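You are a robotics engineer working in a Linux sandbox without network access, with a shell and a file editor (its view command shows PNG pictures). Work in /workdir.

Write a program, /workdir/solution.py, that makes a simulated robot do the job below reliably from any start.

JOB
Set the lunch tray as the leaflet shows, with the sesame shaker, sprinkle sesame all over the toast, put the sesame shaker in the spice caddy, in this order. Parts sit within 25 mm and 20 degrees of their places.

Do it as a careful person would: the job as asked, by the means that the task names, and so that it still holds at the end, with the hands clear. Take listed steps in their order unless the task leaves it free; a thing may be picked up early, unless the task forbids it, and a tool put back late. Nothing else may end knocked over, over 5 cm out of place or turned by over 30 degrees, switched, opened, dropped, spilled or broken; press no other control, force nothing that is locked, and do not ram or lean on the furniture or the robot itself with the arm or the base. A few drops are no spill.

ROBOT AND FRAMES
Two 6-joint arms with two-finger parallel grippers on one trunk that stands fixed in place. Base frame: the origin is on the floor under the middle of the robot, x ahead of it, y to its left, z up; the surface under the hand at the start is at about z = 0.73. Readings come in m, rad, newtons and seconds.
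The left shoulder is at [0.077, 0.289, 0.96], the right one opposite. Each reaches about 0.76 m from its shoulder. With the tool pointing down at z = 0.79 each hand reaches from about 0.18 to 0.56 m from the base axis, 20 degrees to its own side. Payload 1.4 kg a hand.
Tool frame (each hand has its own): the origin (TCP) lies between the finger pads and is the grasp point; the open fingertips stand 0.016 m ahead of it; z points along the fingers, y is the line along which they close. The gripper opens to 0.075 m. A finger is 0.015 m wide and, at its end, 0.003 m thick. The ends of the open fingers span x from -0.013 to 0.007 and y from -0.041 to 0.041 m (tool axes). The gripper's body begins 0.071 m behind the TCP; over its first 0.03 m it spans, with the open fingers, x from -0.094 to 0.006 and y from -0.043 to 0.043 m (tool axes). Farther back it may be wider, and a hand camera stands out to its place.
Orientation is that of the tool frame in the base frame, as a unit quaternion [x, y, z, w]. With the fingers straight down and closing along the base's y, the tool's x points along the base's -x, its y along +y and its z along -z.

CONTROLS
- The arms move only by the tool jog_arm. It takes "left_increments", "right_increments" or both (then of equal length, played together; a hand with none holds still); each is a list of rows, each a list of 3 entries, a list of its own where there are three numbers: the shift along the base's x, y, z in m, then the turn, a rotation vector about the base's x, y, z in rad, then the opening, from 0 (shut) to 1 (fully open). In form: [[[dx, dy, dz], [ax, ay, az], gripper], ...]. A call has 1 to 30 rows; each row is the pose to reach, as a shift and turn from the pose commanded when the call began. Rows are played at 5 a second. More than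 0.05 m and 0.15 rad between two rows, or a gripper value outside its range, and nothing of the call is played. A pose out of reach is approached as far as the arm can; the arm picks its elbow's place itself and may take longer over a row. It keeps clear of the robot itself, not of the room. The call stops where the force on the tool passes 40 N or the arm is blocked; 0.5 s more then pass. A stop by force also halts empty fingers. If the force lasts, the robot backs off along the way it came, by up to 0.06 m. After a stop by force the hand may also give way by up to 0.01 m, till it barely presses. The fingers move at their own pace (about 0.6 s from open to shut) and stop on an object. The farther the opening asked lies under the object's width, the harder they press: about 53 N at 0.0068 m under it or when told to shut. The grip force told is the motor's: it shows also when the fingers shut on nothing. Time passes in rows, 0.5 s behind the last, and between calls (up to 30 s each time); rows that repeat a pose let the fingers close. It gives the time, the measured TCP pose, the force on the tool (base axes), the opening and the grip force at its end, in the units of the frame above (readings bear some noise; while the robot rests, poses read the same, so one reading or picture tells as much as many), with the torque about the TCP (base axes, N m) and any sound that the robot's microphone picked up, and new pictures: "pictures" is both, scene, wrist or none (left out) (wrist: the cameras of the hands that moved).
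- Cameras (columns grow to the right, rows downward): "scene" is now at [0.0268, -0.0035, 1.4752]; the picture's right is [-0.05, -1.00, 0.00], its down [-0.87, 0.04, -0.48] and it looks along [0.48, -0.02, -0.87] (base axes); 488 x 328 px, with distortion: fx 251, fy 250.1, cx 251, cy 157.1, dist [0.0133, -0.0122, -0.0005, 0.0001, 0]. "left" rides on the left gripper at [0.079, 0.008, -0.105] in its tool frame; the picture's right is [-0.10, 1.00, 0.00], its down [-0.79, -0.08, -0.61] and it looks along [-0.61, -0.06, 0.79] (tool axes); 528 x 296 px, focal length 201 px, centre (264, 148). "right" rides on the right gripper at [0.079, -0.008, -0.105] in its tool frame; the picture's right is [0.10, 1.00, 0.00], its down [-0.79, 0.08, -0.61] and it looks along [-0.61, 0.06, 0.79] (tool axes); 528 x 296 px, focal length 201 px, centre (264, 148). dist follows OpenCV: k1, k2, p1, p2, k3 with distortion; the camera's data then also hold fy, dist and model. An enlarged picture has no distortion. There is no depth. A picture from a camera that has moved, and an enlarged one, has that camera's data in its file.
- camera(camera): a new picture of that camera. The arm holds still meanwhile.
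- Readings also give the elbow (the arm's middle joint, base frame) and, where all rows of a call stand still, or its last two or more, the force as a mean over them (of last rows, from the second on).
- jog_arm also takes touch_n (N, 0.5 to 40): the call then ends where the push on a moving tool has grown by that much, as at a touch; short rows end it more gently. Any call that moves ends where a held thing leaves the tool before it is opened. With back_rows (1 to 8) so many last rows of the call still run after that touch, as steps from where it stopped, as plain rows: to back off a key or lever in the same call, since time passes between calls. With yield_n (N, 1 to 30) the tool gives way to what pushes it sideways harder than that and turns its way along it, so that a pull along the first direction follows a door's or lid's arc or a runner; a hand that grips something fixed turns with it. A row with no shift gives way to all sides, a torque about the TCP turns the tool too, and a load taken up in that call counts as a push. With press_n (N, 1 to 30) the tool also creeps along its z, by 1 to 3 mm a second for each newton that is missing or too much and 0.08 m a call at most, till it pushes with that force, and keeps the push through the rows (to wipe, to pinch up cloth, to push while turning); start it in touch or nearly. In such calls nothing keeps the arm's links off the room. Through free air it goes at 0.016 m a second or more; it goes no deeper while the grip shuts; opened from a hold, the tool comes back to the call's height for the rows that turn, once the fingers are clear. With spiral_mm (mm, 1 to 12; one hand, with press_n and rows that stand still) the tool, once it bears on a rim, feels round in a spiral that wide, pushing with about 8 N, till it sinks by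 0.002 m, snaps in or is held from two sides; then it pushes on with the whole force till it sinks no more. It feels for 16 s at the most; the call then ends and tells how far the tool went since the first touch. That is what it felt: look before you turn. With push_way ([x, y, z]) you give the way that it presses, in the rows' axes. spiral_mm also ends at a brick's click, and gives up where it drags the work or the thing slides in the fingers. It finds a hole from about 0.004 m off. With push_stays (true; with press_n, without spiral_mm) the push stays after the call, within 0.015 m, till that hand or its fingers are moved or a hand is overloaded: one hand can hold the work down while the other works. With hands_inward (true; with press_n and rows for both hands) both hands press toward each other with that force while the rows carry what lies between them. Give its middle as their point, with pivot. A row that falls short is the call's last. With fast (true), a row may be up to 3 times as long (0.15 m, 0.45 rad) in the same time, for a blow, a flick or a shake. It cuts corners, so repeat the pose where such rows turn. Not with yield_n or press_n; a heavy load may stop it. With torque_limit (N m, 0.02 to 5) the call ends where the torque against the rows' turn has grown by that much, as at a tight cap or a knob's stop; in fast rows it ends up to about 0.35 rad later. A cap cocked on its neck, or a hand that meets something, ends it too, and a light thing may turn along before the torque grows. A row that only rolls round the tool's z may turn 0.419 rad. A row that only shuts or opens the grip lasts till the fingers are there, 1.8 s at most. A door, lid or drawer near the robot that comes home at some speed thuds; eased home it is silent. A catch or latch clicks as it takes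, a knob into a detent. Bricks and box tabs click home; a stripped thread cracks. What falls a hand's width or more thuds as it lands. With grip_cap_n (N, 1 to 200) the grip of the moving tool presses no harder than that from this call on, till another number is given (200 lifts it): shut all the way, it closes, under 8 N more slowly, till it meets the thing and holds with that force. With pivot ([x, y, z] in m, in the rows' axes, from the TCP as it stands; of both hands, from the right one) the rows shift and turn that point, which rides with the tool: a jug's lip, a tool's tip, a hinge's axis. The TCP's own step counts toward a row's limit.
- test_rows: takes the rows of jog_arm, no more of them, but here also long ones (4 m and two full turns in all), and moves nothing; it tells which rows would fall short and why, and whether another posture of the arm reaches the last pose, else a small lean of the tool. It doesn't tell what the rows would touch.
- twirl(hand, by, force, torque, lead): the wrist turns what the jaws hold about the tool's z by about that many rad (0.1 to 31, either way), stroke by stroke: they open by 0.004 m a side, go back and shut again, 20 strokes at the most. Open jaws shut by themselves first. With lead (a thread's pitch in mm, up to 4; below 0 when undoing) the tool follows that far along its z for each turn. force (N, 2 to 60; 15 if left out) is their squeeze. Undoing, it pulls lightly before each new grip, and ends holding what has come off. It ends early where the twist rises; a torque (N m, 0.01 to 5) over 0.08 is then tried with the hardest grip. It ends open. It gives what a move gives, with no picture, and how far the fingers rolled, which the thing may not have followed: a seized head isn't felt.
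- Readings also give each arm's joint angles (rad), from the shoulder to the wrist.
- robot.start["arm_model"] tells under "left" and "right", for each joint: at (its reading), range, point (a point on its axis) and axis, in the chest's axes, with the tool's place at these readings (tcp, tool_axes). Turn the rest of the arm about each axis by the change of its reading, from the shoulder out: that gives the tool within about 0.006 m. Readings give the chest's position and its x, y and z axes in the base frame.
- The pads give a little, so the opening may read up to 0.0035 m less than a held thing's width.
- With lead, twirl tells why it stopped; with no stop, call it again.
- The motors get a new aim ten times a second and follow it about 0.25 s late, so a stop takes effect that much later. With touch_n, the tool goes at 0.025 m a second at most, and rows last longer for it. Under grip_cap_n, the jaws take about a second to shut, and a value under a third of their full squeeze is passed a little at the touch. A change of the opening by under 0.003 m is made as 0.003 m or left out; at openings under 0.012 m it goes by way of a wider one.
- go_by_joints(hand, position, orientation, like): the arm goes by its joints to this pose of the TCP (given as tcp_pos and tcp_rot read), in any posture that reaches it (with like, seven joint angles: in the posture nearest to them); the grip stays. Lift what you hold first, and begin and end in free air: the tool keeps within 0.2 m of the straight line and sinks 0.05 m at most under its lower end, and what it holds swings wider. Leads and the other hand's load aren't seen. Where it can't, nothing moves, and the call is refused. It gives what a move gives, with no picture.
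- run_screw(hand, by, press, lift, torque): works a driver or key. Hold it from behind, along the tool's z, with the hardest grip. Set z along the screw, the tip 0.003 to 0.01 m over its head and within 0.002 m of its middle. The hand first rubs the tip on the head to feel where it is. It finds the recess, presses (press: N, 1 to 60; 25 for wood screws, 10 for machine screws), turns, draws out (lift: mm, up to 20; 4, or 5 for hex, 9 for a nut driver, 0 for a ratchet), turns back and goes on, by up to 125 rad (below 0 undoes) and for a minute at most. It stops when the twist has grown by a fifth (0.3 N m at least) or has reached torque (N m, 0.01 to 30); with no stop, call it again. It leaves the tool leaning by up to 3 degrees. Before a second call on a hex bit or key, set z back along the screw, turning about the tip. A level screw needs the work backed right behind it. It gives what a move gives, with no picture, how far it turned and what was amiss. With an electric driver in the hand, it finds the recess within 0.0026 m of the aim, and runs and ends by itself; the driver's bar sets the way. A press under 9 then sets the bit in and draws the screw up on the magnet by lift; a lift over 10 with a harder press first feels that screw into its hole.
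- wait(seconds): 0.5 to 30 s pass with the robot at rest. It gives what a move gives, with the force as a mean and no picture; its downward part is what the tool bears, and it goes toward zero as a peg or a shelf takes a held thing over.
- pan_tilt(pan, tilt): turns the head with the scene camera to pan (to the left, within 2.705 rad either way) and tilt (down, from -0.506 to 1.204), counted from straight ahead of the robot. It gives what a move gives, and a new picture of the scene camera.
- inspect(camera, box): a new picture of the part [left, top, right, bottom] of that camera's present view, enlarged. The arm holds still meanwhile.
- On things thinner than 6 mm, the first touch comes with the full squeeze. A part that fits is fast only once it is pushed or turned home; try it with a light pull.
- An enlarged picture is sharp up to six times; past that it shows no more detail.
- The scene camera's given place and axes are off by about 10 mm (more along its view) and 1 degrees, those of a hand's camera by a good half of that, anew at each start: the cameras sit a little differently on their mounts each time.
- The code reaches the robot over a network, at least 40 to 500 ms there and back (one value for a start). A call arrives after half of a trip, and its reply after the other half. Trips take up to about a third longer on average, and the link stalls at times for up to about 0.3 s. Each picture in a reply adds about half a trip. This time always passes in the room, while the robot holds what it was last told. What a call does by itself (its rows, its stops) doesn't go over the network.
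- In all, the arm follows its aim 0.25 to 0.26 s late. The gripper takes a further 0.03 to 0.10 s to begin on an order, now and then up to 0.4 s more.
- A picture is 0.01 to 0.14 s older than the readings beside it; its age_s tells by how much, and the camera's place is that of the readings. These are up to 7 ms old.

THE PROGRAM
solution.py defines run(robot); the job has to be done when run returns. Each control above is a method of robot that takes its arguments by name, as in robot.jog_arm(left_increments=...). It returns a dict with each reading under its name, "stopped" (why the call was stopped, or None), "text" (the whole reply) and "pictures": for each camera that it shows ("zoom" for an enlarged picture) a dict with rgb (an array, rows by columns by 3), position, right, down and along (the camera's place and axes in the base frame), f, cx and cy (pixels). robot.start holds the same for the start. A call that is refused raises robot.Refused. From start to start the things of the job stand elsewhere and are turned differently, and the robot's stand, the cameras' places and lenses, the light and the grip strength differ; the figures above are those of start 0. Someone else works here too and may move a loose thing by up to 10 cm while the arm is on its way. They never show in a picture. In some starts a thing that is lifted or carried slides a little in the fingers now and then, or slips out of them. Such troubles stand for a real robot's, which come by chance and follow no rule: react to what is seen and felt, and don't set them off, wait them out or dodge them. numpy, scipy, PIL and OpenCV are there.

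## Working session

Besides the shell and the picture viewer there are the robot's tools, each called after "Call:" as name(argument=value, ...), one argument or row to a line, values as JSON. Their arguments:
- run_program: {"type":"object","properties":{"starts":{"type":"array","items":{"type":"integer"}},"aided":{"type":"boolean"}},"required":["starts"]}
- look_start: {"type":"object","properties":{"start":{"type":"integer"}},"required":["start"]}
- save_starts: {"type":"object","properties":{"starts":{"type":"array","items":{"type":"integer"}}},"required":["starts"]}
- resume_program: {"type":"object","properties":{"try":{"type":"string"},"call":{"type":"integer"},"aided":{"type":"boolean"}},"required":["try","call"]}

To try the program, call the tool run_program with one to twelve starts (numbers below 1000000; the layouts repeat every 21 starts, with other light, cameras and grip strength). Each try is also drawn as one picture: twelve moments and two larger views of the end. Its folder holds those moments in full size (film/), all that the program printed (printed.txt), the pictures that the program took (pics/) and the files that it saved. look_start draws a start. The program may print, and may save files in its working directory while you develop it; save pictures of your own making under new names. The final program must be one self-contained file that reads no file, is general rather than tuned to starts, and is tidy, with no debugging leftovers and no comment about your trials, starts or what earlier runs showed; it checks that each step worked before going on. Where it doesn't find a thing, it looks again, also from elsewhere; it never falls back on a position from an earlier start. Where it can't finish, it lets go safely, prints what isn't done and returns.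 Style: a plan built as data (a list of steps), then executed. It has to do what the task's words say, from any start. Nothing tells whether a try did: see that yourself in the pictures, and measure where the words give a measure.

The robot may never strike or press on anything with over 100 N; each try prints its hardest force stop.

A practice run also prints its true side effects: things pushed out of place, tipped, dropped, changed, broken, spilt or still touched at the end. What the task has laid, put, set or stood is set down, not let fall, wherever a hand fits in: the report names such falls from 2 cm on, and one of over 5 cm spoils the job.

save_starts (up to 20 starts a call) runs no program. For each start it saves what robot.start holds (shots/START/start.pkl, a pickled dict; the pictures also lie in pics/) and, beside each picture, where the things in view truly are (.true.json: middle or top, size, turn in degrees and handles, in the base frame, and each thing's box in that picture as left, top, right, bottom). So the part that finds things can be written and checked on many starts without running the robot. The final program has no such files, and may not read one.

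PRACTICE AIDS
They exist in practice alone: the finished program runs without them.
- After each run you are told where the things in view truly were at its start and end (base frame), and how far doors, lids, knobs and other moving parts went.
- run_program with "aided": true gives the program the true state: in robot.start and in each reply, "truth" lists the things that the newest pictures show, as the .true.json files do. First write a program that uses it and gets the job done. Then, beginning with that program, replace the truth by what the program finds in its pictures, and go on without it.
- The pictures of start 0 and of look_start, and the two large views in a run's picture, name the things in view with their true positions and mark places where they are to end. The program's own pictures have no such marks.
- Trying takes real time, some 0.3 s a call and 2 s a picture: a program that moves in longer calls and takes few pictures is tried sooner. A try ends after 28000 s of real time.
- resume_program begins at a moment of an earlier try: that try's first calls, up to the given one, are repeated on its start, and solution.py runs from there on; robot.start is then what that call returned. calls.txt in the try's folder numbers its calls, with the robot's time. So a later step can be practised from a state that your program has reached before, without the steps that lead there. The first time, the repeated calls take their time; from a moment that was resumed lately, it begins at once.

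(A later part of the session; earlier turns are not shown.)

Call:
run_program(
  starts=[147,148,149,150,151,152,153,154,155,156,157,158],
  aided=true,
)

```text
start 147: the program ran to its end; ended at 960 s after 443 calls; force stops 0; side effects: none; picture: runs/060_start147/film.png
truly, at the start (base frame, m): lunch tray middle [0.417, -0.001, 0.738], turned -80.0 degrees; toast plate middle [0.366, 0.338, 0.74], turned -78.0 degrees; goulash bowl middle [0.3, -0.295, 0.758], turned -89.0 degrees; sprout salad dish middle [0.428, -0.292, 0.747], turned -99.0 degrees; small milk pack middle [0.253, -0.449, 0.766], turned -90.0 degrees; mandarin middle [0.439, -0.428, 0.75], turned 102.0 degrees; grape jelly cup middle [0.451, -0.569, 0.747], turned -43.0 degrees; school spoon middle [0.532, -0.384, 0.746], turned -102.0 degrees; drinking straw middle [0.583, -0.26, 0.797], turned -108.0 degrees; sesame shaker middle [0.607, 0.265, 0.773], turned 20.0 degrees; honey toast middle [0.367, 0.338, 0.743]; caddy top [0.589, 0.389, 0.735], turned -86.0 degrees; spoon rest middle [0.533, -0.377, 0.736], turned -102.0 degrees
truly, at the end (base frame, m): lunch tray middle [0.417, -0.001, 0.738], turned -80.0 degrees; toast plate middle [0.373, 0.064, 0.744], turned -48.0 degrees; goulash bowl middle [0.411, -0.111, 0.762], turned -96.0 degrees; sprout salad dish middle [0.501, -0.008, 0.751], turned -99.0 degrees; small milk pack middle [0.527, -0.116, 0.77], turned -80.0 degrees; mandarin middle [0.487, 0.145, 0.754], turned 98.0 degrees; grape jelly cup middle [0.504, 0.07, 0.751], turned -47.0 degrees; school spoon middle [0.328, -0.105, 0.738], turned -80.0 degrees; sesame shaker middle [0.591, 0.392, 0.778], turned 11.0 degrees; honey toast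 middle [0.371, 0.066, 0.747]; caddy top [0.589, 0.389, 0.735], turned -86.0 degrees
Trouble: the bowl isn't where it was

start 148: the program ran to its end; ended at 740 s after 418 calls; force stops 0; side effects: none; picture: runs/060_start148/film.png
truly, at the start (base frame, m): lunch tray middle [0.356, 0.016, 0.738], turned 91.0 degrees; toast plate middle [0.295, 0.332, 0.74], turned -84.0 degrees; goulash bowl middle [0.277, -0.272, 0.758], turned 10.0 degrees; sprout salad dish middle [0.424, -0.232, 0.747], turned -94.0 degrees; small milk pack middle [0.283, -0.538, 0.766], turned -42.0 degrees; mandarin middle [0.266, -0.457, 0.75], turned 178.0 degrees; grape jelly cup middle [0.625, -0.389, 0.747], turned 27.0 degrees; school spoon middle [0.463, -0.371, 0.746], turned -95.0 degrees; drinking straw middle [0.603, -0.226, 0.797], turned -68.0 degrees; sesame shaker middle [0.517, 0.245, 0.773], turned -145.0 degrees; honey toast middle [0.296, 0.332, 0.743]; caddy top [0.478, 0.384, 0.735], turned -67.0 degrees; spoon rest middle [0.463, -0.364, 0.736], turned -95.0 degrees; straw holder middle [0.603, -0.226, 0.747], turned -68.0 degrees
truly, at the end (base frame, m): lunch tray middle [0.356, 0.016, 0.738], turned 91.0 degrees; toast plate middle [0.325, 0.087, 0.744], turned -82.0 degrees; goulash bowl middle [0.336, -0.091, 0.762], turned 9.0 degrees; sprout salad dish middle [0.44, -0.006, 0.751], turned -93.0 degrees; small milk pack middle [0.449, -0.117, 0.77], turned 1.0 degrees; mandarin middle [0.453, 0.148, 0.754], turned 179.0 degrees; grape jelly cup middle [0.455, 0.08, 0.751], turned 29.0 degrees; school spoon middle [0.253, -0.072, 0.738], turned -90.0 degrees; sesame shaker middle [0.482, 0.386, 0.778], turned -164.0 degrees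; honey toast middle [0.325, 0.087, 0.747]; caddy top [0.478, 0.384, 0.735], turned -67.0 degrees

start 149: the program ran to its end; ended at 2259 s after 899 calls; force stops 0; side effects: none; picture: runs/060_start149/film.png
truly, at the start (base frame, m): lunch tray middle [0.376, -0.103, 0.738], turned -92.0 degrees; toast plate middle [0.321, 0.273, 0.74], turned -89.0 degrees; goulash bowl middle [0.268, -0.385, 0.758], turned -12.0 degrees; sprout salad dish middle [0.404, -0.39, 0.747], turned -92.0 degrees; small milk pack middle [0.407, -0.497, 0.766], turned -64.0 degrees; mandarin middle [0.375, -0.59, 0.75], turned -21.0 degrees; grape jelly cup middle [0.59, -0.416, 0.747], turned 43.0 degrees; school spoon middle [0.503, -0.443, 0.746], turned -100.0 degrees; drinking straw middle [0.579, -0.337, 0.797], turned -78.0 degrees; sesame shaker middle [0.527, 0.174, 0.773], turned 4.0 degrees; honey toast middle [0.321, 0.273, 0.743]; caddy top [0.538, 0.283, 0.735], turned -99.0 degrees; spoon rest middle [0.504, -0.435, 0.736], turned -100.0 degrees; straw holder middle [0.579, -0.337, 0.747], turned -78.0 degrees; spice caddy middle [0.538, 0.283, 0.741], turned -99.0 degrees
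truly, at the end (base frame, m): lunch tray middle [0.376, -0.103, 0.738], turned -92.0 degrees; toast plate middle [0.405, -0.176, 0.744], turned -91.0 degrees; goulash bowl middle [0.401, 0.0, 0.762], turned -15.0 degrees; sprout salad dish middle [0.297, -0.078, 0.751], turned -104.0 degrees; small milk pack middle [0.294, 0.033, 0.77], turned -91.0 degrees; mandarin middle [0.274, -0.233, 0.754], turned -23.0 degrees; grape jelly cup middle [0.274, -0.167, 0.751], turned 160.0 degrees; school spoon middle [0.487, -0.021, 0.738], turned 88.0 degrees; sesame shaker middle [0.319, 0.436, 0.773], turned 25.0 degrees; honey toast middle [0.404, -0.177, 0.747]; caddy top [0.538, 0.283, 0.735], turned -99.0 degrees
Trouble: the milk isn't where it was
Trouble: no way to carry the shaker to the toast
Trouble: no way to carry the shaker to the toast
Trouble: the fallen shaker isn't where it was
Trouble: the fingers didn't close on the fallen shaker
Trouble: the fallen shaker isn't where it was
Trouble: the fingers didn't close on the fallen shaker
Trouble: the fallen shaker isn't where it was
Trouble: the fingers didn't close on the fallen shaker
Trouble: the fingers didn't close on the fallen shaker
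Trouble: the fallen shaker isn't where it was
Trouble: the fingers didn't close on the fallen shaker
Trouble: the fallen shaker isn't where it was
Trouble: the fingers didn't close on the fallen shaker
Trouble: the fallen shaker isn't where it was
Trouble: the fallen shaker isn't where it was
Not done: sprinkle shaker, toast
Not done: set_thing shaker, caddy

start 150: the program ran to its end; ended at 918 s after 509 calls; force stops 0; side effects: none; picture: runs/060_start150/film.png
truly, at the start (base frame, m): lunch tray middle [0.423, 0.075, 0.738], turned -5.0 degrees; toast plate middle [0.352, 0.397, 0.74], turned -77.0 degrees; goulash bowl middle [0.309, -0.256, 0.758], turned -57.0 degrees; sprout salad dish middle [0.478, -0.189, 0.747], turned -101.0 degrees; small milk pack middle [0.619, -0.283, 0.766], turned -35.0 degrees; mandarin middle [0.467, -0.295, 0.75], turned 15.0 degrees; grape jelly cup middle [0.491, -0.495, 0.747], turned -176.0 degrees; school spoon middle [0.543, -0.364, 0.746], turned -89.0 degrees; drinking straw middle [0.575, -0.201, 0.797], turned -86.0 degrees; sesame shaker middle [0.528, 0.283, 0.773], turned -30.0 degrees; honey toast middle [0.352, 0.396, 0.743]; caddy top [0.586, 0.422, 0.735], turned -84.0 degrees; spoon rest middle [0.543, -0.356, 0.736], turned -89.0 degrees
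truly, at the end (base frame, m): lunch tray middle [0.423, 0.075, 0.738], turned -5.0 degrees; toast plate middle [0.496, 0.1, 0.744], turned -71.0 degrees; goulash bowl middle [0.317, 0.11, 0.762], turned -63.0 degrees; sprout salad dish middle [0.392, -0.003, 0.751], turned -104.0 degrees; small milk pack middle [0.285, -0.004, 0.77], turned -6.0 degrees; mandarin middle [0.543, -0.034, 0.754], turned 10.0 degrees; grape jelly cup middle [0.474, -0.028, 0.751], turned 179.0 degrees; school spoon middle [0.343, 0.188, 0.738], turned 176.0 degrees; sesame shaker middle [0.591, 0.421, 0.778], turned -31.0 degrees; honey toast middle [0.496, 0.099, 0.747]; caddy top [0.586, 0.422, 0.735], turned -84.0 degrees

start 151: the program ran to its end; ended at 806 s after 441 calls; force stops 0; side effects: none; picture: runs/060_start151/film.png
truly, at the start (base frame, m): lunch tray middle [0.389, -0.055, 0.738], turned -88.0 degrees; toast plate middle [0.355, 0.279, 0.74], turned -99.0 degrees; goulash bowl middle [0.324, -0.332, 0.758], turned -69.0 degrees; sprout salad dish middle [0.461, -0.328, 0.747], turned -88.0 degrees; small milk pack middle [0.447, -0.452, 0.766], turned 172.0 degrees; mandarin middle [0.352, -0.597, 0.75], turned 27.0 degrees; grape jelly cup middle [0.609, -0.509, 0.747], turned -65.0 degrees; school spoon middle [0.528, -0.474, 0.746], turned -100.0 degrees; drinking straw middle [0.546, -0.314, 0.797], turned -84.0 degrees; sesame shaker middle [0.599, 0.219, 0.773], turned 116.0 degrees; honey toast middle [0.356, 0.279, 0.743]; caddy top [0.605, 0.329, 0.735], turned -66.0 degrees; spoon rest middle [0.529, -0.466, 0.736], turned -100.0 degrees; straw holder middle [0.545, -0.314, 0.747], turned -84.0 degrees
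truly, at the end (base frame, m): lunch tray middle [0.389, -0.055, 0.738], turned -88.0 degrees; toast plate middle [0.354, 0.016, 0.744], turned -96.0 degrees; goulash bowl middle [0.367, -0.16, 0.762], turned -69.0 degrees; sprout salad dish middle [0.473, -0.075, 0.751], turned -83.0 degrees; small milk pack middle [0.483, -0.186, 0.77], turned -178.0 degrees; mandarin middle [0.482, 0.079, 0.754], turned 44.0 degrees; grape jelly cup middle [0.485, 0.007, 0.751], turned 10.0 degrees; school spoon middle [0.289, -0.149, 0.738], turned -87.0 degrees; sesame shaker middle [0.613, 0.327, 0.778], turned 108.0 degrees; honey toast middle [0.354, 0.015, 0.747]; caddy top [0.605, 0.329, 0.735], turned -66.0 degrees
Trouble: the bowl isn't where it was

start 152: the program ran to its end; ended at 1004 s after 502 calls; force stops 0; side effects: none; picture: runs/060_start152/film.png
truly, at the start (base frame, m): lunch tray middle [0.289, 0.044, 0.738], turned -89.0 degrees; toast plate middle [0.257, 0.406, 0.74], turned -82.0 degrees; goulash bowl middle [0.229, -0.494, 0.758], turned 50.0 degrees; sprout salad dish middle [0.348, -0.239, 0.747], turned -93.0 degrees; small milk pack middle [0.34, -0.366, 0.766], turned -95.0 degrees; mandarin middle [0.237, -0.237, 0.75], turned 108.0 degrees; grape jelly cup middle [0.607, -0.288, 0.747], turned -149.0 degrees; school spoon middle [0.47, -0.318, 0.746], turned -97.0 degrees; drinking straw middle [0.5, -0.074, 0.797], turned -80.0 degrees; sesame shaker middle [0.518, 0.268, 0.773], turned -99.0 degrees; honey toast middle [0.257, 0.405, 0.743]; caddy top [0.448, 0.423, 0.735], turned -123.0 degrees; straw holder middle [0.499, -0.074, 0.747], turned -80.0 degrees; school lunch leaflet middle [0.674, 0.002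, 0.863], turned -90.0 degrees; spoon rest middle [0.471, -0.311, 0.736], turned -97.0 degrees; spice caddy middle [0.448, 0.423, 0.741], turned -123.0 degrees
truly, at the end (base frame, m): lunch tray middle [0.317, 0.045, 0.738], turned -90.0 degrees; toast plate middle [0.29, 0.117, 0.744], turned -79.0 degrees; goulash bowl middle [0.291, -0.061, 0.762], turned 48.0 degrees; sprout salad dish middle [0.399, 0.02, 0.751], turned -90.0 degrees; small milk pack middle [0.406, -0.088, 0.77], turned -90.0 degrees; mandarin middle [0.416, 0.185, 0.754], turned 55.0 degrees; grape jelly cup middle [0.416, 0.103, 0.751], turned -179.0 degrees; school spoon middle [0.219, -0.041, 0.738], turned -89.0 degrees; drinking straw middle [0.406, -0.088, 0.799], turned -90.0 degrees; sesame shaker middle [0.304, 0.431, 0.773], turned -131.0 degrees; honey toast middle [0.292, 0.118, 0.747]; caddy top [0.448, 0.426, 0.735], turned -126.0 degrees; straw holder middle [0.497, -0.076, 0.747], turned -80.0 degrees; spoon rest middle [0.471, -0.311, 0.736], turned -97.0 degrees
m was stopped: out of reach
Trouble: the right arm was stopped: out of reach
Trouble: the right arm was stopped: out of reach
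Trouble: the right arm was stopped: out of reach
Trouble: the right arm was stopped: out of reach
Trouble: the right arm was stopped: out of reach
Trouble: the right arm was stopped: out of reach
Trouble: the right arm was stopped: out of reach
Trouble: the right arm was stopped: out of reach
Trouble: the right arm was stopped: out of reach
Trouble: the right arm was stopped: out of reach
Trouble: the right arm was stopped: out of reach
Trouble: the right arm was stopped: out of reach
Trouble: the right arm was stopped: out of reach
Trouble: the right arm was stopped: out of reach
Trouble: the right arm was stopped: out of reach
Trouble: the right arm was stopped: out of reach
Trouble: the right arm was stopped: out of reach
Trouble: the right arm was stopped: out of reach
Trouble: the right arm was stopped: out of reach
Trouble: the right arm was stopped: out of reach
Trouble: the left arm was stopped: out of reach
Trouble: the right arm was stopped: out of reach
Trouble: the left arm was stopped: out of reach
Trouble: the right arm was stopped: out of reach
Trouble: the left arm was stopped: out of reach
Trouble: the right arm was stopped: out of reach
Trouble: the shaker isn't found
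Trouble: the right arm was stopped: out of reach
Trouble: the shaker isn't found
Trouble: the right arm was stopped: out of reach
Trouble: the shaker isn't found
Trouble: the right arm was stopped: out of reach
Trouble: the shaker isn't found
Trouble: the right arm was stopped: out of reach
Trouble: the shaker isn't found
Trouble: the right arm was stopped: out of reach
Trouble: the shaker isn't found
Trouble: the right arm was stopped: out of reach
Trouble: the shaker isn't found
Trouble: the right arm was stopped: out of reach
Trouble: the shaker isn't found
Trouble: the right arm was stopped: out of reach
Trouble: the shaker isn't found
Trouble: the right arm was stopped: out of reach
Trouble: the shaker isn't found
Trouble: the right arm was stopped: out of reach
Trouble: the shaker isn't found
Trouble: the right arm was stopped: out of reach
Trouble: the shaker isn't found
Trouble: the right arm was stopped: out of reach
Trouble: the shaker isn't found
Trouble: the right arm was stopped: out of reach
Trouble: the right arm was stopped: out of reach
Not done: set_thing spoon, tray
Not done: sprinkle shaker, toast
Not done: set_thing shaker, caddy

start 153: the program ran to its end; ended at 956 s after 520 calls; force stops 0; side effects: none; picture: runs/060_start153/film.png
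truly, at the start (base frame, m): lunch tray middle [0.475, 0.045, 0.738], turned -90.0 degrees; toast plate middle [0.403, 0.38, 0.74], turned -99.0 degrees; goulash bowl middle [0.396, -0.274, 0.758], turned 89.0 degrees; sprout salad dish middle [0.793, -0.199, 0.747], turned 0.0 degrees; small milk pack middle [0.525, -0.205, 0.766], turned -145.0 degrees; mandarin middle [0.473, -0.498, 0.75], turned 37.0 degrees; grape jelly cup middle [0.506, -0.41, 0.747], turned -27.0 degrees; school spoon middle [0.676, -0.273, 0.746], turned -100.0 degrees; drinking straw middle [0.606, -0.209, 0.797], turned -72.0 degrees; sesame shaker middle [0.582, 0.293, 0.773], turned -123.0 degrees; honey toast middle [0.403, 0.379, 0.743]; caddy top [0.668, 0.432, 0.735], turned -93.0 degrees; school lunch leaflet middle [0.757, 0.084, 0.863], turned -92.0 degrees
truly, at the end (base frame, m): lunch tray middle [0.475, 0.045, 0.738], turned -90.0 degrees; toast plate middle [0.444, 0.117, 0.744], turned -122.0 degrees; goulash bowl middle [0.452, -0.061, 0.762], turned 90.0 degrees; sprout salad dish middle [0.561, 0.022, 0.751], turned -32.0 degrees; small milk pack middle [0.563, -0.09, 0.77], turned 180.0 degrees; mandarin middle [0.569, 0.177, 0.754], turned 141.0 degrees; grape jelly cup middle [0.574, 0.109, 0.751], turned -26.0 degrees; school spoon middle [0.373, -0.042, 0.738], turned -91.0 degrees; drinking straw middle [0.563, -0.091, 0.799], turned -59.0 degrees; sesame shaker middle [0.67, 0.43, 0.778], turned -140.0 degrees; honey toast middle [0.445, 0.116, 0.747]; caddy top [0.668, 0.432, 0.735], turned -93.0 degrees
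Trouble: the bowl isn't where it was

start 154: the program ran to its end; ended at 819 s after 466 calls; force stops 0; side effects: none; picture: runs/060_start154/film.png
truly, at the start (base frame, m): lunch tray middle [0.376, 0.003, 0.738], turned -88.0 degrees; toast plate middle [0.294, 0.336, 0.74], turned -88.0 degrees; goulash bowl middle [0.253, -0.275, 0.758], turned -15.0 degrees; sprout salad dish middle [0.67, -0.306, 0.747], turned -99.0 degrees; small milk pack middle [0.612, -0.432, 0.766], turned 90.0 degrees; mandarin middle [0.327, -0.424, 0.75], turned 113.0 degrees; grape jelly cup middle [0.241, -0.476, 0.747], turned 150.0 degrees; school spoon middle [0.446, -0.392, 0.746], turned -122.0 degrees; drinking straw middle [0.419, -0.258, 0.797], turned -61.0 degrees; sesame shaker middle [0.523, 0.277, 0.773], turned 83.0 degrees; honey toast middle [0.294, 0.335, 0.743]; caddy top [0.474, 0.404, 0.735], turned -106.0 degrees; straw holder middle [0.419, -0.258, 0.747], turned -61.0 degrees; spoon rest middle [0.45, -0.385, 0.736], turned -122.0 degrees
truly, at the end (base frame, m): lunch tray middle [0.376, 0.003, 0.738], turned -88.0 degrees; toast plate middle [0.342, 0.069, 0.744], turned -96.0 degrees; goulash bowl middle [0.354, -0.102, 0.762], turned -15.0 degrees; sprout salad dish middle [0.457, -0.018, 0.751], turned -93.0 degrees; small milk pack middle [0.465, -0.13, 0.77], turned 92.0 degrees; mandarin middle [0.472, 0.138, 0.754], turned 113.0 degrees; grape jelly cup middle [0.473, 0.068, 0.751], turned 151.0 degrees; school spoon middle [0.273, -0.087, 0.738], turned -88.0 degrees; drinking straw middle [0.464, -0.129, 0.799], turned -73.0 degrees; sesame shaker middle [0.476, 0.403, 0.778], turned 65.0 degrees; honey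 toast middle [0.34, 0.07, 0.747]; caddy top [0.474, 0.404, 0.735], turned -106.0 degrees

start 155: the program ran to its end; ended at 852 s after 429 calls; force stops 0; side effects: none; picture: runs/060_start155/film.png
truly, at the start (base frame, m): lunch tray middle [0.376, -0.029, 0.738], turned -90.0 degrees; toast plate middle [0.374, 0.319, 0.74], turned -90.0 degrees; goulash bowl middle [0.274, -0.315, 0.758], turned 119.0 degrees; sprout salad dish middle [0.443, -0.308, 0.747], turned -70.0 degrees; small milk pack middle [0.317, -0.443, 0.766], turned 17.0 degrees; mandarin middle [0.439, -0.431, 0.75], turned -156.0 degrees; grape jelly cup middle [0.661, -0.493, 0.747], turned 67.0 degrees; school spoon middle [0.546, -0.355, 0.746], turned -95.0 degrees; drinking straw middle [0.653, -0.323, 0.797], turned -56.0 degrees; sesame shaker middle [0.521, 0.218, 0.773], turned -3.0 degrees; honey toast middle [0.374, 0.319, 0.743]; caddy top [0.575, 0.357, 0.735], turned -82.0 degrees; spoon rest middle [0.547, -0.347, 0.736], turned -95.0 degrees
truly, at the end (base frame, m): lunch tray middle [0.376, -0.029, 0.738], turned -90.0 degrees; toast plate middle [0.346, 0.042, 0.744], turned -108.0 degrees; goulash bowl middle [0.352, -0.134, 0.762], turned 120.0 degrees; sprout salad dish middle [0.46, -0.057, 0.751], turned -73.0 degrees; small milk pack middle [0.462, -0.164, 0.77], turned -1.0 degrees; mandarin middle [0.475, 0.104, 0.754], turned -157.0 degrees; grape jelly cup middle [0.476, 0.036, 0.751], turned 98.0 degrees; school spoon middle [0.27, -0.118, 0.738], turned -89.0 degrees; sesame shaker middle [0.584, 0.371, 0.778], turned 94.0 degrees; honey toast middle [0.346, 0.041, 0.747]; caddy top [0.575, 0.357, 0.735], turned -82.0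 degrees

start 156: the program ran to its end; ended at 1014 s after 477 calls; force stops 0; side effects: none; picture: runs/060_start156/film.png
truly, at the start (base frame, m): lunch tray middle [0.355, -0.094, 0.738], turned -91.0 degrees; toast plate middle [0.301, 0.212, 0.74], turned -87.0 degrees; goulash bowl middle [0.268, -0.389, 0.758], turned -90.0 degrees; sprout salad dish middle [0.402, -0.372, 0.747], turned -11.0 degrees; small milk pack middle [0.464, -0.634, 0.766], turned -149.0 degrees; mandarin middle [0.318, -0.506, 0.75], turned -51.0 degrees; grape jelly cup middle [0.358, -0.597, 0.747], turned -10.0 degrees; school spoon middle [0.52, -0.406, 0.746], turned -70.0 degrees; drinking straw middle [0.569, -0.215, 0.797], turned -85.0 degrees; sesame shaker middle [0.54, 0.015, 0.773], turned 71.0 degrees; honey toast middle [0.302, 0.211, 0.743]; caddy top [0.487, 0.194, 0.735], turned -71.0 degrees; spice caddy middle [0.487, 0.194, 0.741], turned -71.0 degrees; spoon rest middle [0.517, -0.398, 0.736], turned -70.0 degrees; straw holder middle [0.569, -0.215, 0.747], turned -85.0 degrees; school lunch leaflet middle [0.704, -0.014, 0.863], turned -89.0 degrees
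truly, at the end (base frame, m): lunch tray middle [0.355, -0.094, 0.738], turned -91.0 degrees; toast plate middle [0.327, -0.022, 0.744], turned -91.0 degrees; goulash bowl middle [0.328, -0.202, 0.762], turned -93.0 degrees; sprout salad dish middle [0.437, -0.119, 0.751], turned -14.0 degrees; small milk pack middle [0.44, -0.229, 0.77], turned 179.0 degrees; mandarin middle [0.458, 0.036, 0.754], turned -37.0 degrees; grape jelly cup middle [0.456, -0.035, 0.751], turned -13.0 degrees; school spoon middle [0.248, -0.181, 0.738], turned -90.0 degrees; drinking straw middle [0.44, -0.229, 0.799], turned -75.0 degrees; sesame shaker middle [0.499, 0.189, 0.778], turned 77.0 degrees; honey toast middle [0.327, -0.022, 0.747]; caddy top [0.487, 0.194, 0.735], turned -71.0 degrees

start 157: the program ran to its end; ended at 1084 s after 511 calls; force stops 0; side effects: none; picture: runs/060_start157/film.png
truly, at the start (base frame, m): lunch tray middle [0.421, 0.058, 0.738], turned -90.0 degrees; toast plate middle [0.42, 0.446, 0.74], turned -114.0 degrees; goulash bowl middle [0.326, -0.239, 0.758], turned 7.0 degrees; sprout salad dish middle [0.471, -0.203, 0.747], turned -93.0 degrees; small milk pack middle [0.442, -0.342, 0.766], turned 179.0 degrees; mandarin middle [0.361, -0.463, 0.75], turned -116.0 degrees; grape jelly cup middle [0.34, -0.362, 0.747], turned -172.0 degrees; school spoon middle [0.617, -0.34, 0.746], turned -110.0 degrees; drinking straw middle [0.607, -0.132, 0.797], turned -89.0 degrees; sesame shaker middle [0.622, 0.209, 0.773], turned 111.0 degrees; honey toast middle [0.42, 0.445, 0.743]; caddy top [0.635, 0.34, 0.735], turned 111.0 degrees; straw holder middle [0.607, -0.132, 0.747], turned -89.0 degrees
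truly, at the end (base frame, m): lunch tray middle [0.421, 0.058, 0.738], turned -90.0 degrees; toast plate middle [0.39, 0.128, 0.744], turned -115.0 degrees; goulash bowl middle [0.397, -0.046, 0.762], turned 5.0 degrees; sprout salad dish middle [0.504, 0.036, 0.751], turned -91.0 degrees; small milk pack middle [0.51, -0.074, 0.77], turned -180.0 degrees; mandarin middle [0.513, 0.196, 0.754], turned -116.0 degrees; grape jelly cup middle [0.522, 0.123, 0.751], turned -156.0 degrees; school spoon middle [0.315, -0.029, 0.738], turned -90.0 degrees; sesame shaker middle [0.637, 0.339, 0.778], turned 162.0 degrees; honey toast middle [0.388, 0.129, 0.747]; caddy top [0.635, 0.34, 0.735], turned 111.0 degrees

start 158: the program ran to its end; ended at 1340 s after 606 calls; force stops 0; side effects: none; picture: runs/060_start158/film.png
truly, at the start (base frame, m): lunch tray middle [0.414, 0.049, 0.738], turned 178.0 degrees; toast plate middle [0.345, 0.337, 0.74], turned -91.0 degrees; goulash bowl middle [0.31, -0.241, 0.758], turned -109.0 degrees; sprout salad dish middle [0.462, -0.186, 0.747], turned -165.0 degrees; small milk pack middle [0.736, -0.316, 0.766], turned 174.0 degrees; mandarin middle [0.436, -0.348, 0.75], turned -52.0 degrees; grape jelly cup middle [0.357, -0.489, 0.747], turned -91.0 degrees; school spoon middle [0.588, -0.308, 0.746], turned -97.0 degrees; drinking straw middle [0.567, -0.172, 0.797], turned -89.0 degrees; sesame shaker middle [0.502, 0.29, 0.773], turned 179.0 degrees; honey toast middle [0.345, 0.336, 0.743]; caddy top [0.604, 0.408, 0.735], turned 151.0 degrees
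truly, at the end (base frame, m): lunch tray middle [0.413, 0.049, 0.738], turned 178.0 degrees; toast plate middle [0.489, 0.076, 0.744], turned -63.0 degrees; goulash bowl middle [0.309, 0.08, 0.762], turned -107.0 degrees; sprout salad dish middle [0.387, -0.031, 0.751], turned -170.0 degrees; small milk pack middle [0.736, -0.316, 0.766], turned 174.0 degrees; mandarin middle [0.54, -0.047, 0.754], turned -54.0 degrees; grape jelly cup middle [0.469, -0.05, 0.751], turned -92.0 degrees; school spoon middle [0.327, 0.158, 0.738], turned 178.0 degrees; drinking straw middle [0.567, -0.172, 0.797], turned -89.0 degrees; sesame shaker middle [0.605, 0.412, 0.778], turned -175.0 degrees; honey toast middle [0.49, 0.076, 0.747]; caddy top [0.604, 0.408, 0.735], turned 151.0 degrees
Trouble: no grip for the milk
Trouble: no grip for the milk
Trouble: no grip for the milk
Trouble: no grip for the milk
Trouble: no grip for the milk
Trouble: no grip for the milk
Trouble: no grip for the milk
Trouble: no grip for the milk
Trouble: no grip for the straw
Trouble: no grip for the straw
Trouble: no grip for the straw
Trouble: no grip for the straw
Trouble: no grip for the straw
Trouble: no grip for the straw
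Trouble: no grip for the straw
Trouble: no grip for the straw
Trouble: no grip for the milk
Trouble: no grip for the milk
Trouble: no grip for the milk
Trouble: no grip for the milk
Trouble: no grip for the milk
Trouble: no grip for the milk
Trouble: no grip for the milk
Trouble: no grip for the milk
Trouble: no grip for the straw
Trouble: no grip for the straw
Trouble: no grip for the straw
Trouble: no grip for the straw
Trouble: no grip for the straw
Trouble: no grip for the straw
Trouble: no grip for the straw
Trouble: no grip for the straw
Not done: set_thing milk, tray
Not done: stick_in straw, milk
```

```bash
cd /workdir; ls; wc -l src/*
```

```text
__pycache__
dev
pics
runs
shots
solution.py
src
src_v1
src_v10
src_v2
src_v3
src_v4
src_v5
src_v6
src_v7
src_v8
src_v9
start0
tools
   140 src/a_base.py
   232 src/b_things.py
   356 src/c_vision.py
    91 src/d_arm.py
   163 src/e_motion.py
   431 src/f_plan.py
   284 src/g_world.py
   482 src/h_job.py
  2179 total
```

```bash
cd /workdir; cat src/g_world.py
```

```text
# ---------------------------------------------------------------- knowing where things are

HEAD = (-0.08, 1.0)
SEARCH_ORDER = ("tray", "leaflet", "plate", "toast", "bowl", "milk", "jelly", "mandarin", "salad", "spoon", "straw",
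                "shaker", "caddy")
IN_HAND = (12, 8, 5, 3, 2, 2)  # how far the edges of a held thing are sought, in pixels
STANDS = {"spoon": ("rest", 0.012), "straw": ("holder", 0.005)}
LOOKOUTS = ((0.40, 0.35), (0.40, 0.05), (0.52, 0.30))
ROBOT_POINTS = grid(np.linspace(-0.1, 0.16, 6), np.linspace(-0.44, 0.44, 30), [0.03, 0.128])


class World:
    """The poses of the things, kept up to date from the scene camera and the hands' cameras."""

    def __init__(self, robot):
        self.robot = robot
        self.arms = [Arm(robot, hand) for hand in SIDE]
        self.poses = {"robot": frame([0, 0, TABLE])}
        self.missing, self.taken, self.doubted = set(SEARCH_ORDER), set(), {}
        self.eye = self.gains = self.boxes = self.lens = self.plain = None
        self.top, self.doses, self.sprinkled = 0.0, 0, False

    def held(self):
        return [arm.held for arm in self.arms if arm.held]

    def shaped(self):
        """The things whose outlines can be fitted."""
        unfit = ["leaflet", "toast"] + [name for name in riders("milk", self.poses) if name not in self.held()]
        return {name: pose for name, pose in self.poses.items() if name in SHAPES and name not in unfit}

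    def forget(self, name):
        self.missing |= {name, *riders(name, self.poses)} & set(SEARCH_ORDER)
        self.poses = without(self.poses, name)

    def put(self, name, pose):
        """Records a thing's pose, and that of what rides on it or holds it."""
        for rider in riders(name, self.poses):
            self.poses[rider] = pose @ inverse(self.poses[name]) @ self.poses[rider]
        if name in STANDS and name not in self.taken:
            self.poses[STANDS[name][0]] = pose
        self.poses[name] = pose

    def scene_view(self):
        """The table in one sharp picture, with the robot blocked out."""
        if self.boxes is None:
            whole = self.lens = View(self.robot.pan_tilt(pan=HEAD[0], tilt=HEAD[1])["pictures"]["scene"])
            width, height = (whole.size * 0.35).astype(int)
            top = int(np.clip(whole.project([0.93, 0, TABLE])[1], 0, whole.size[1] - 2 * height))
            self.boxes = [[int(u), v, int(u + width), int(v + height)] for v in (top, int(top + height - 4))
                          for u in np.linspace(0, whole.size[0] - width, 3)]
        picture = stitch([self.robot.inspect(camera="scene", box=box)["pictures"]["zoom"] for box in self.boxes])
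        if self.gains is None:
            self.gains = white_balance(picture)
        view = View(picture, self.gains, self.eye)
        view.blocked = cv2.dilate((picture["rgb"].max(2) == 0).astype(np.float32), np.ones((5, 5)))
        view.block(apply(self.poses["robot"], ROBOT_POINTS), 10)
        cube = grid([-0.05, 0.05], [-0.05, 0.05], [-0.05, 0.05])
        for arm in self.arms:
            tool, joints, _ = arm.links(arm.q)
            stations = np.vstack([joints[1:5], tool[:3, 3]])
            for a, b in zip(stations, stations[1:]):
                view.block(np.vstack([a + cube, b + cube]))
        return view

    def find(self, view, name):
        """A thing's upright pose in a view, sought where it was and then on the whole table; None if it isn't there."""
        if name == "straw" and "straw" in self.taken and "milk" in self.poses and sticks_out(view, self.poses["milk"]):
            return shifted(self.poses["milk"], SEAT * UP)
        stand, lift = STANDS.get(name, (None, 0.0))
        regions = [self.square(name, 0.14), (TABLE_LOW, TABLE_HIGH)]
        if name == "toast":
            regions = [self.square("plate", 0.025)]
        elif name == "straw" and name in self.taken:
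            regions = [self.square(stand, 0.02)]
        elif name in self.taken and name in self.lost():
            regions = []
        yaws = np.arange(-2.2, -0.9, 0.025) if name == "leaflet" else None
        for low, high in filter(None, regions):
            score, pose = detect(view, name, low, high, TABLE + lift, yaws)
            if score > SHAPES[name].needs:
                if stand and name in self.taken and np.linalg.norm((pose - self.poses[stand])[:2, 3]) > 0.03:
                    lift = 0.0
                if name not in ("tray", "caddy", "leaflet"):
                    pose[2, 3] = floor_under(pose[:3, 3], self.poses) + lift
                if name == "tray":
                    facing = yaw_of(self.poses[name]) if name in self.poses else np.radians(-125)
                    pose[:3, :3] = about(2, facing + wrap(yaw_of(pose) - facing, np.pi))
                return pose
        return None

    def square(self, name, half):
        """Two corners of a square round a thing's last known place, if it has one."""
        return (self.poses[name][:2, 3] - half, self.poses[name][:2, 3] + half) if name in self.poses else None

    def scan(self, view, names, camera=None):
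        """Finds the named things in a view, each where no other has been found, and fits them to their outlines."""
        blocked, covers, found = view.blocked, {}, []
        for name in SEARCH_ORDER:
            view.blocked = np.max([blocked, *[cover for other, cover in covers.items()
                                              if name != "straw" and (name, other) != ("shaker", "leaflet")]], 0)
            pose = self.find(view, name) if name in names else None
            if pose is not None:
                self.put(name, pose)
                found.append(name)
            if (pose is not None or name not in names and name in self.poses) and name not in ("tray", "plate", "shaker"):
                body = "plate" if name == "toast" else name
                covers[name] = view.mask(apply(self.poses[body], SHAPES[body].points))
        view.blocked = blocked
        spreads = {name: looseness(0.008, 0, 0, 0.1 * bool(SHAPES[name].period)) for name in found if name in self.shaped()}
        if spreads:
            poses, _, _ = fit(view, self.shaped(), spreads, camera)
            for name in spreads:
                self.put(name, poses[name])
        gone = {name for name in names if name not in self.poses or self.in_sight(view, name)}
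        self.missing = (self.missing | gone) - set(found)

    def in_sight(self, view, name):
        """Whether most of a thing would be in a view if it were still where it was."""
        return sample(view.blocked, view.project(apply(self.poses[name], SHAPES[name].points)), 1.0).mean() < 0.25

    def survey(self):
        """Parks the empty hands and finds everything anew."""
        for arm in self.arms:
            if not arm.held:
                self.park(arm)
        view = self.scene_view()
        if self.eye is None:
            self.scan(view, SEARCH_ORDER, (view.given, looseness(0.001, 0.015, 0.02, 0.001)))
            self.eye = self.lens.pose = view.pose
        self.top = table_top(view, self.top)
        self.scan(view, [name for name in SEARCH_ORDER if name not in self.held()])
        for arm in self.arms:
            if not arm.calibrated:
                self.require("tray")
                self.calibrate(arm)
        for name in self.lost():
            self.locate(name, view)

    def lookouts(self):
        """Views of the table from elsewhere, by the cameras of the empty hands."""
        for (x, y), arm in product(LOOKOUTS, self.arms[::-1]):
            if arm.calibrated and not arm.held:
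                self.go(arm, arm.joints(frame([x, y * SIDE[arm.hand], 0.96], about(1, -0.5) @ DOWN))[0])
                self.look(arm)
                view = self.hand_view(arm)
                self.park(arm)
                yield view

    def require(self, name):
        """Makes sure that a thing has been found, with the hands' cameras if the scene camera doesn't show it."""
        for view in self.lookouts() if name in self.missing - set(self.lost()) else []:
            self.scan(view, [name])
            if name not in self.missing:
                break
        if name in self.missing or name not in self.poses:
            raise Trouble(f"the {name} isn't found")

    def lost(self):
        """The missing things that may have toppled."""
        return [name for name in FALLS if name in self.missing and not {name, fallen(name)} & set(self.held())]

    def locate(self, name, scene):
        """Finds a lost thing however it lies: roughly in one view, then well with two more from a hand's camera."""
        self.forget(name)
        self.forget(fallen(name))
        middle = FALLS[name].length / 2 * UP
        for view in concatenated([scene], self.lookouts()):
            score, pose = max([best_pose([view], name, point, self.poses, self.top)
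                               for point in likely_points(view, name, self.poses, self.top)], key=itemgetter(0))
            if score > 0.08:
                point = apply(pose, middle)
                score, pose = best_pose(self.close_views(point, [view]), name, point, self.poses, self.top)
                if score > 0.15:
                    break
        else:
            return
        if tilt_of(pose) < 0.25:
            foot = apply(pose, middle) - middle
            floor = floor_under(foot, self.poses)
            self.put(name, frame(np.r_[foot[:2], foot[2] if foot[2] > floor + 0.008 else floor], upright(pose)[:3, :3]))
            self.missing.discard(name)
        else:
            self.poses[fallen(name)] = pose @ inverse(FALLS[name].lying)

    def close_views(self, point, views):
        """The views of a point and two more, from other sides, by the nearer hand's camera."""
        arm = min(self.arms, key=lambda arm: bool(arm.held) + np.linalg.norm(point - shoulder(arm.hand)))
        for _ in range(2):
            self.go(arm, vantage(arm, point, views, self.poses))
            self.look(arm)
            views = [*views, self.hand_view(arm, arm.box_round(point, 240))]
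        self.park(arm)
        return views

    def seed_counts(self):
        """How many seeds lie round each of the toast's spots."""
        toast, cell = self.poses["toast"], 0.0006
        middle = self.lens.project(toast[:3, 3] + 0.02 * UP)
        box = np.r_[middle - [51, 34], middle + [51, 34]].astype(int).tolist()
        view = View(self.robot.inspect(camera="scene", box=box)["pictures"]["zoom"], self.gains, self.eye)
        corner = toast[:2, 3] - 0.1
        seeds = specks(view.plan_view(view.rgb, toast[2, 3] + 0.02, corner, (334, 334), cell)) * cell + corner
        counts = np.sum(np.linalg.norm(seeds[:, None] - apply(toast, TOAST_SPOTS)[:, :2], axis=2) < 0.016, 0)
        if self.plain is None:
            self.plain = counts
        return counts - self.plain

    def go(self, arm, joints):
        arm.follow(joint_line(*route(arm, joints, self.poses, arm.width)))

    def park(self, arm):
        side = SIDE[arm.hand]
        joints = joints_for(arm.hand, frame([0.10, 0.62 * side, 0.94], about(2, 1.45 * side) @ DOWN))[0]
        if abs(joints - arm.q).max() > 0.15:
            self.go(arm, joints)

    def hand_view(self, arm, box=None):
        view = arm.view(box)
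        view.block(apply(self.poses["robot"], ROBOT_POINTS), 4)
        return view

    def look(self, arm, target=None):
        """Fits the hand's camera and the things that it sees to each other; tells how well each was seen."""
        view = self.hand_view(arm)
        expected, spread, _ = arm.camera()
        if arm.held:
            self.put(arm.held, arm.tool @ inverse(arm.grip))
        poses = self.shaped()
        spreads = {name: looseness(0.005 if name in (target, "caddy") else 0.002, 0.0005, 0.003,
                                   0.03 * bool(SHAPES[name].period))
                   for name in poses if name != arm.held and name not in self.missing}
        spreads["tray"] = looseness(0.001, 0.0005, 0.002, 0.005)
        unsure = np.sqrt(np.trace(spread[3:, 3:]))
        if unsure > 0.02:
            align(view, {name: poses[name] for name in spreads}, min(2.5 * unsure, 0.16))
        poses, seen, information = fit(view, poses, spreads, (expected, spread))
        if target in seen and seen[target][1] > 10 and seen[target][0] < (0.15 if arm.held else 0.3):
            self.doubt(target)
        arm.learn(view.pose, information)
        for name in spreads:
            if seen[name][0] > 0.5:
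                self.put(name, poses[name])
        if arm.held:
            seen[arm.held] = self.feel(arm, view)
        return seen

    def doubt(self, name):
        """Breaks a step off because a thing isn't seen, unless it has been found there again since the last time."""
        place = self.poses[name][:3, 3]
        if np.linalg.norm(place - self.doubted.get(name, 0.0)) > 0.008:
            self.doubted[name] = place
            raise Trouble(f"the {name} isn't where it was")

    def feel(self, arm, view):
        """Fits the held thing's pose in the hand. A shaker whose collar isn't where it was is sought farther off."""
        name, pose = arm.held, arm.tool @ inverse(arm.grip)
        spread = looseness(0.003, 0.002, HOLDS[name].sag, 0.05 * bool(SHAPES[name].period or HOLDS[name].flare),
                           lever=arm.tool[:3, 3] - pose[:3, 3])
        poses, seen, _ = fit(view, {name: pose}, {name: spread}, reaches=IN_HAND)
        if name == "shaker" and seen[name][0] < 0.3:
            poses, seen, _ = fit(view, {name: slid(view, name, pose, arm.tool)}, {name: spread}, reaches=IN_HAND)
        if seen[name][0] > 0.4:
            arm.grip = inverse(poses[name]) @ arm.tool
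        self.put(name, arm.tool @ inverse(arm.grip))
        return seen[name]

    def calibrate(self, arm):
        """Finds the place of a hand's camera from the fingertips, and the arm's errors from three views of the tray."""
        side, middle = SIDE[arm.hand], self.poses["tray"][:3, 3]
        spot = np.array([np.clip(middle[0] - 0.08, 0.27, 0.38), middle[1] + 0.04 * side, 0.89])
        arm.opening, mount = OPENING, None
        for roll, tilt in ((0.0, 0.0), (-0.9, -0.25), (0.6, -0.3)):
            goal = arm.joints(frame(spot, about(2, side * roll) @ about(1, tilt) @ DOWN))[0]
            arm.follow(joint_line(*route(arm, goal, self.poses, OPENING)))
            if mount is None:
                reply = self.robot.inspect(camera=arm.hand, box=[158, 60, 370, 179])
                arm.gains = white_balance(reply["pictures"]["zoom"])
                mount = fit_mount(View(reply["pictures"]["zoom"], arm.gains), chain(arm.hand, arm.q)[0], arm.width)
                arm.mount = arm.mount if mount is None else mount
            self.look(arm)
        arm.calibrated = True
        self.poses["robot"] = arm.model(arm.q, arm.errors)[0] @ frame([0, 0, TABLE])
        self.park(arm)
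```

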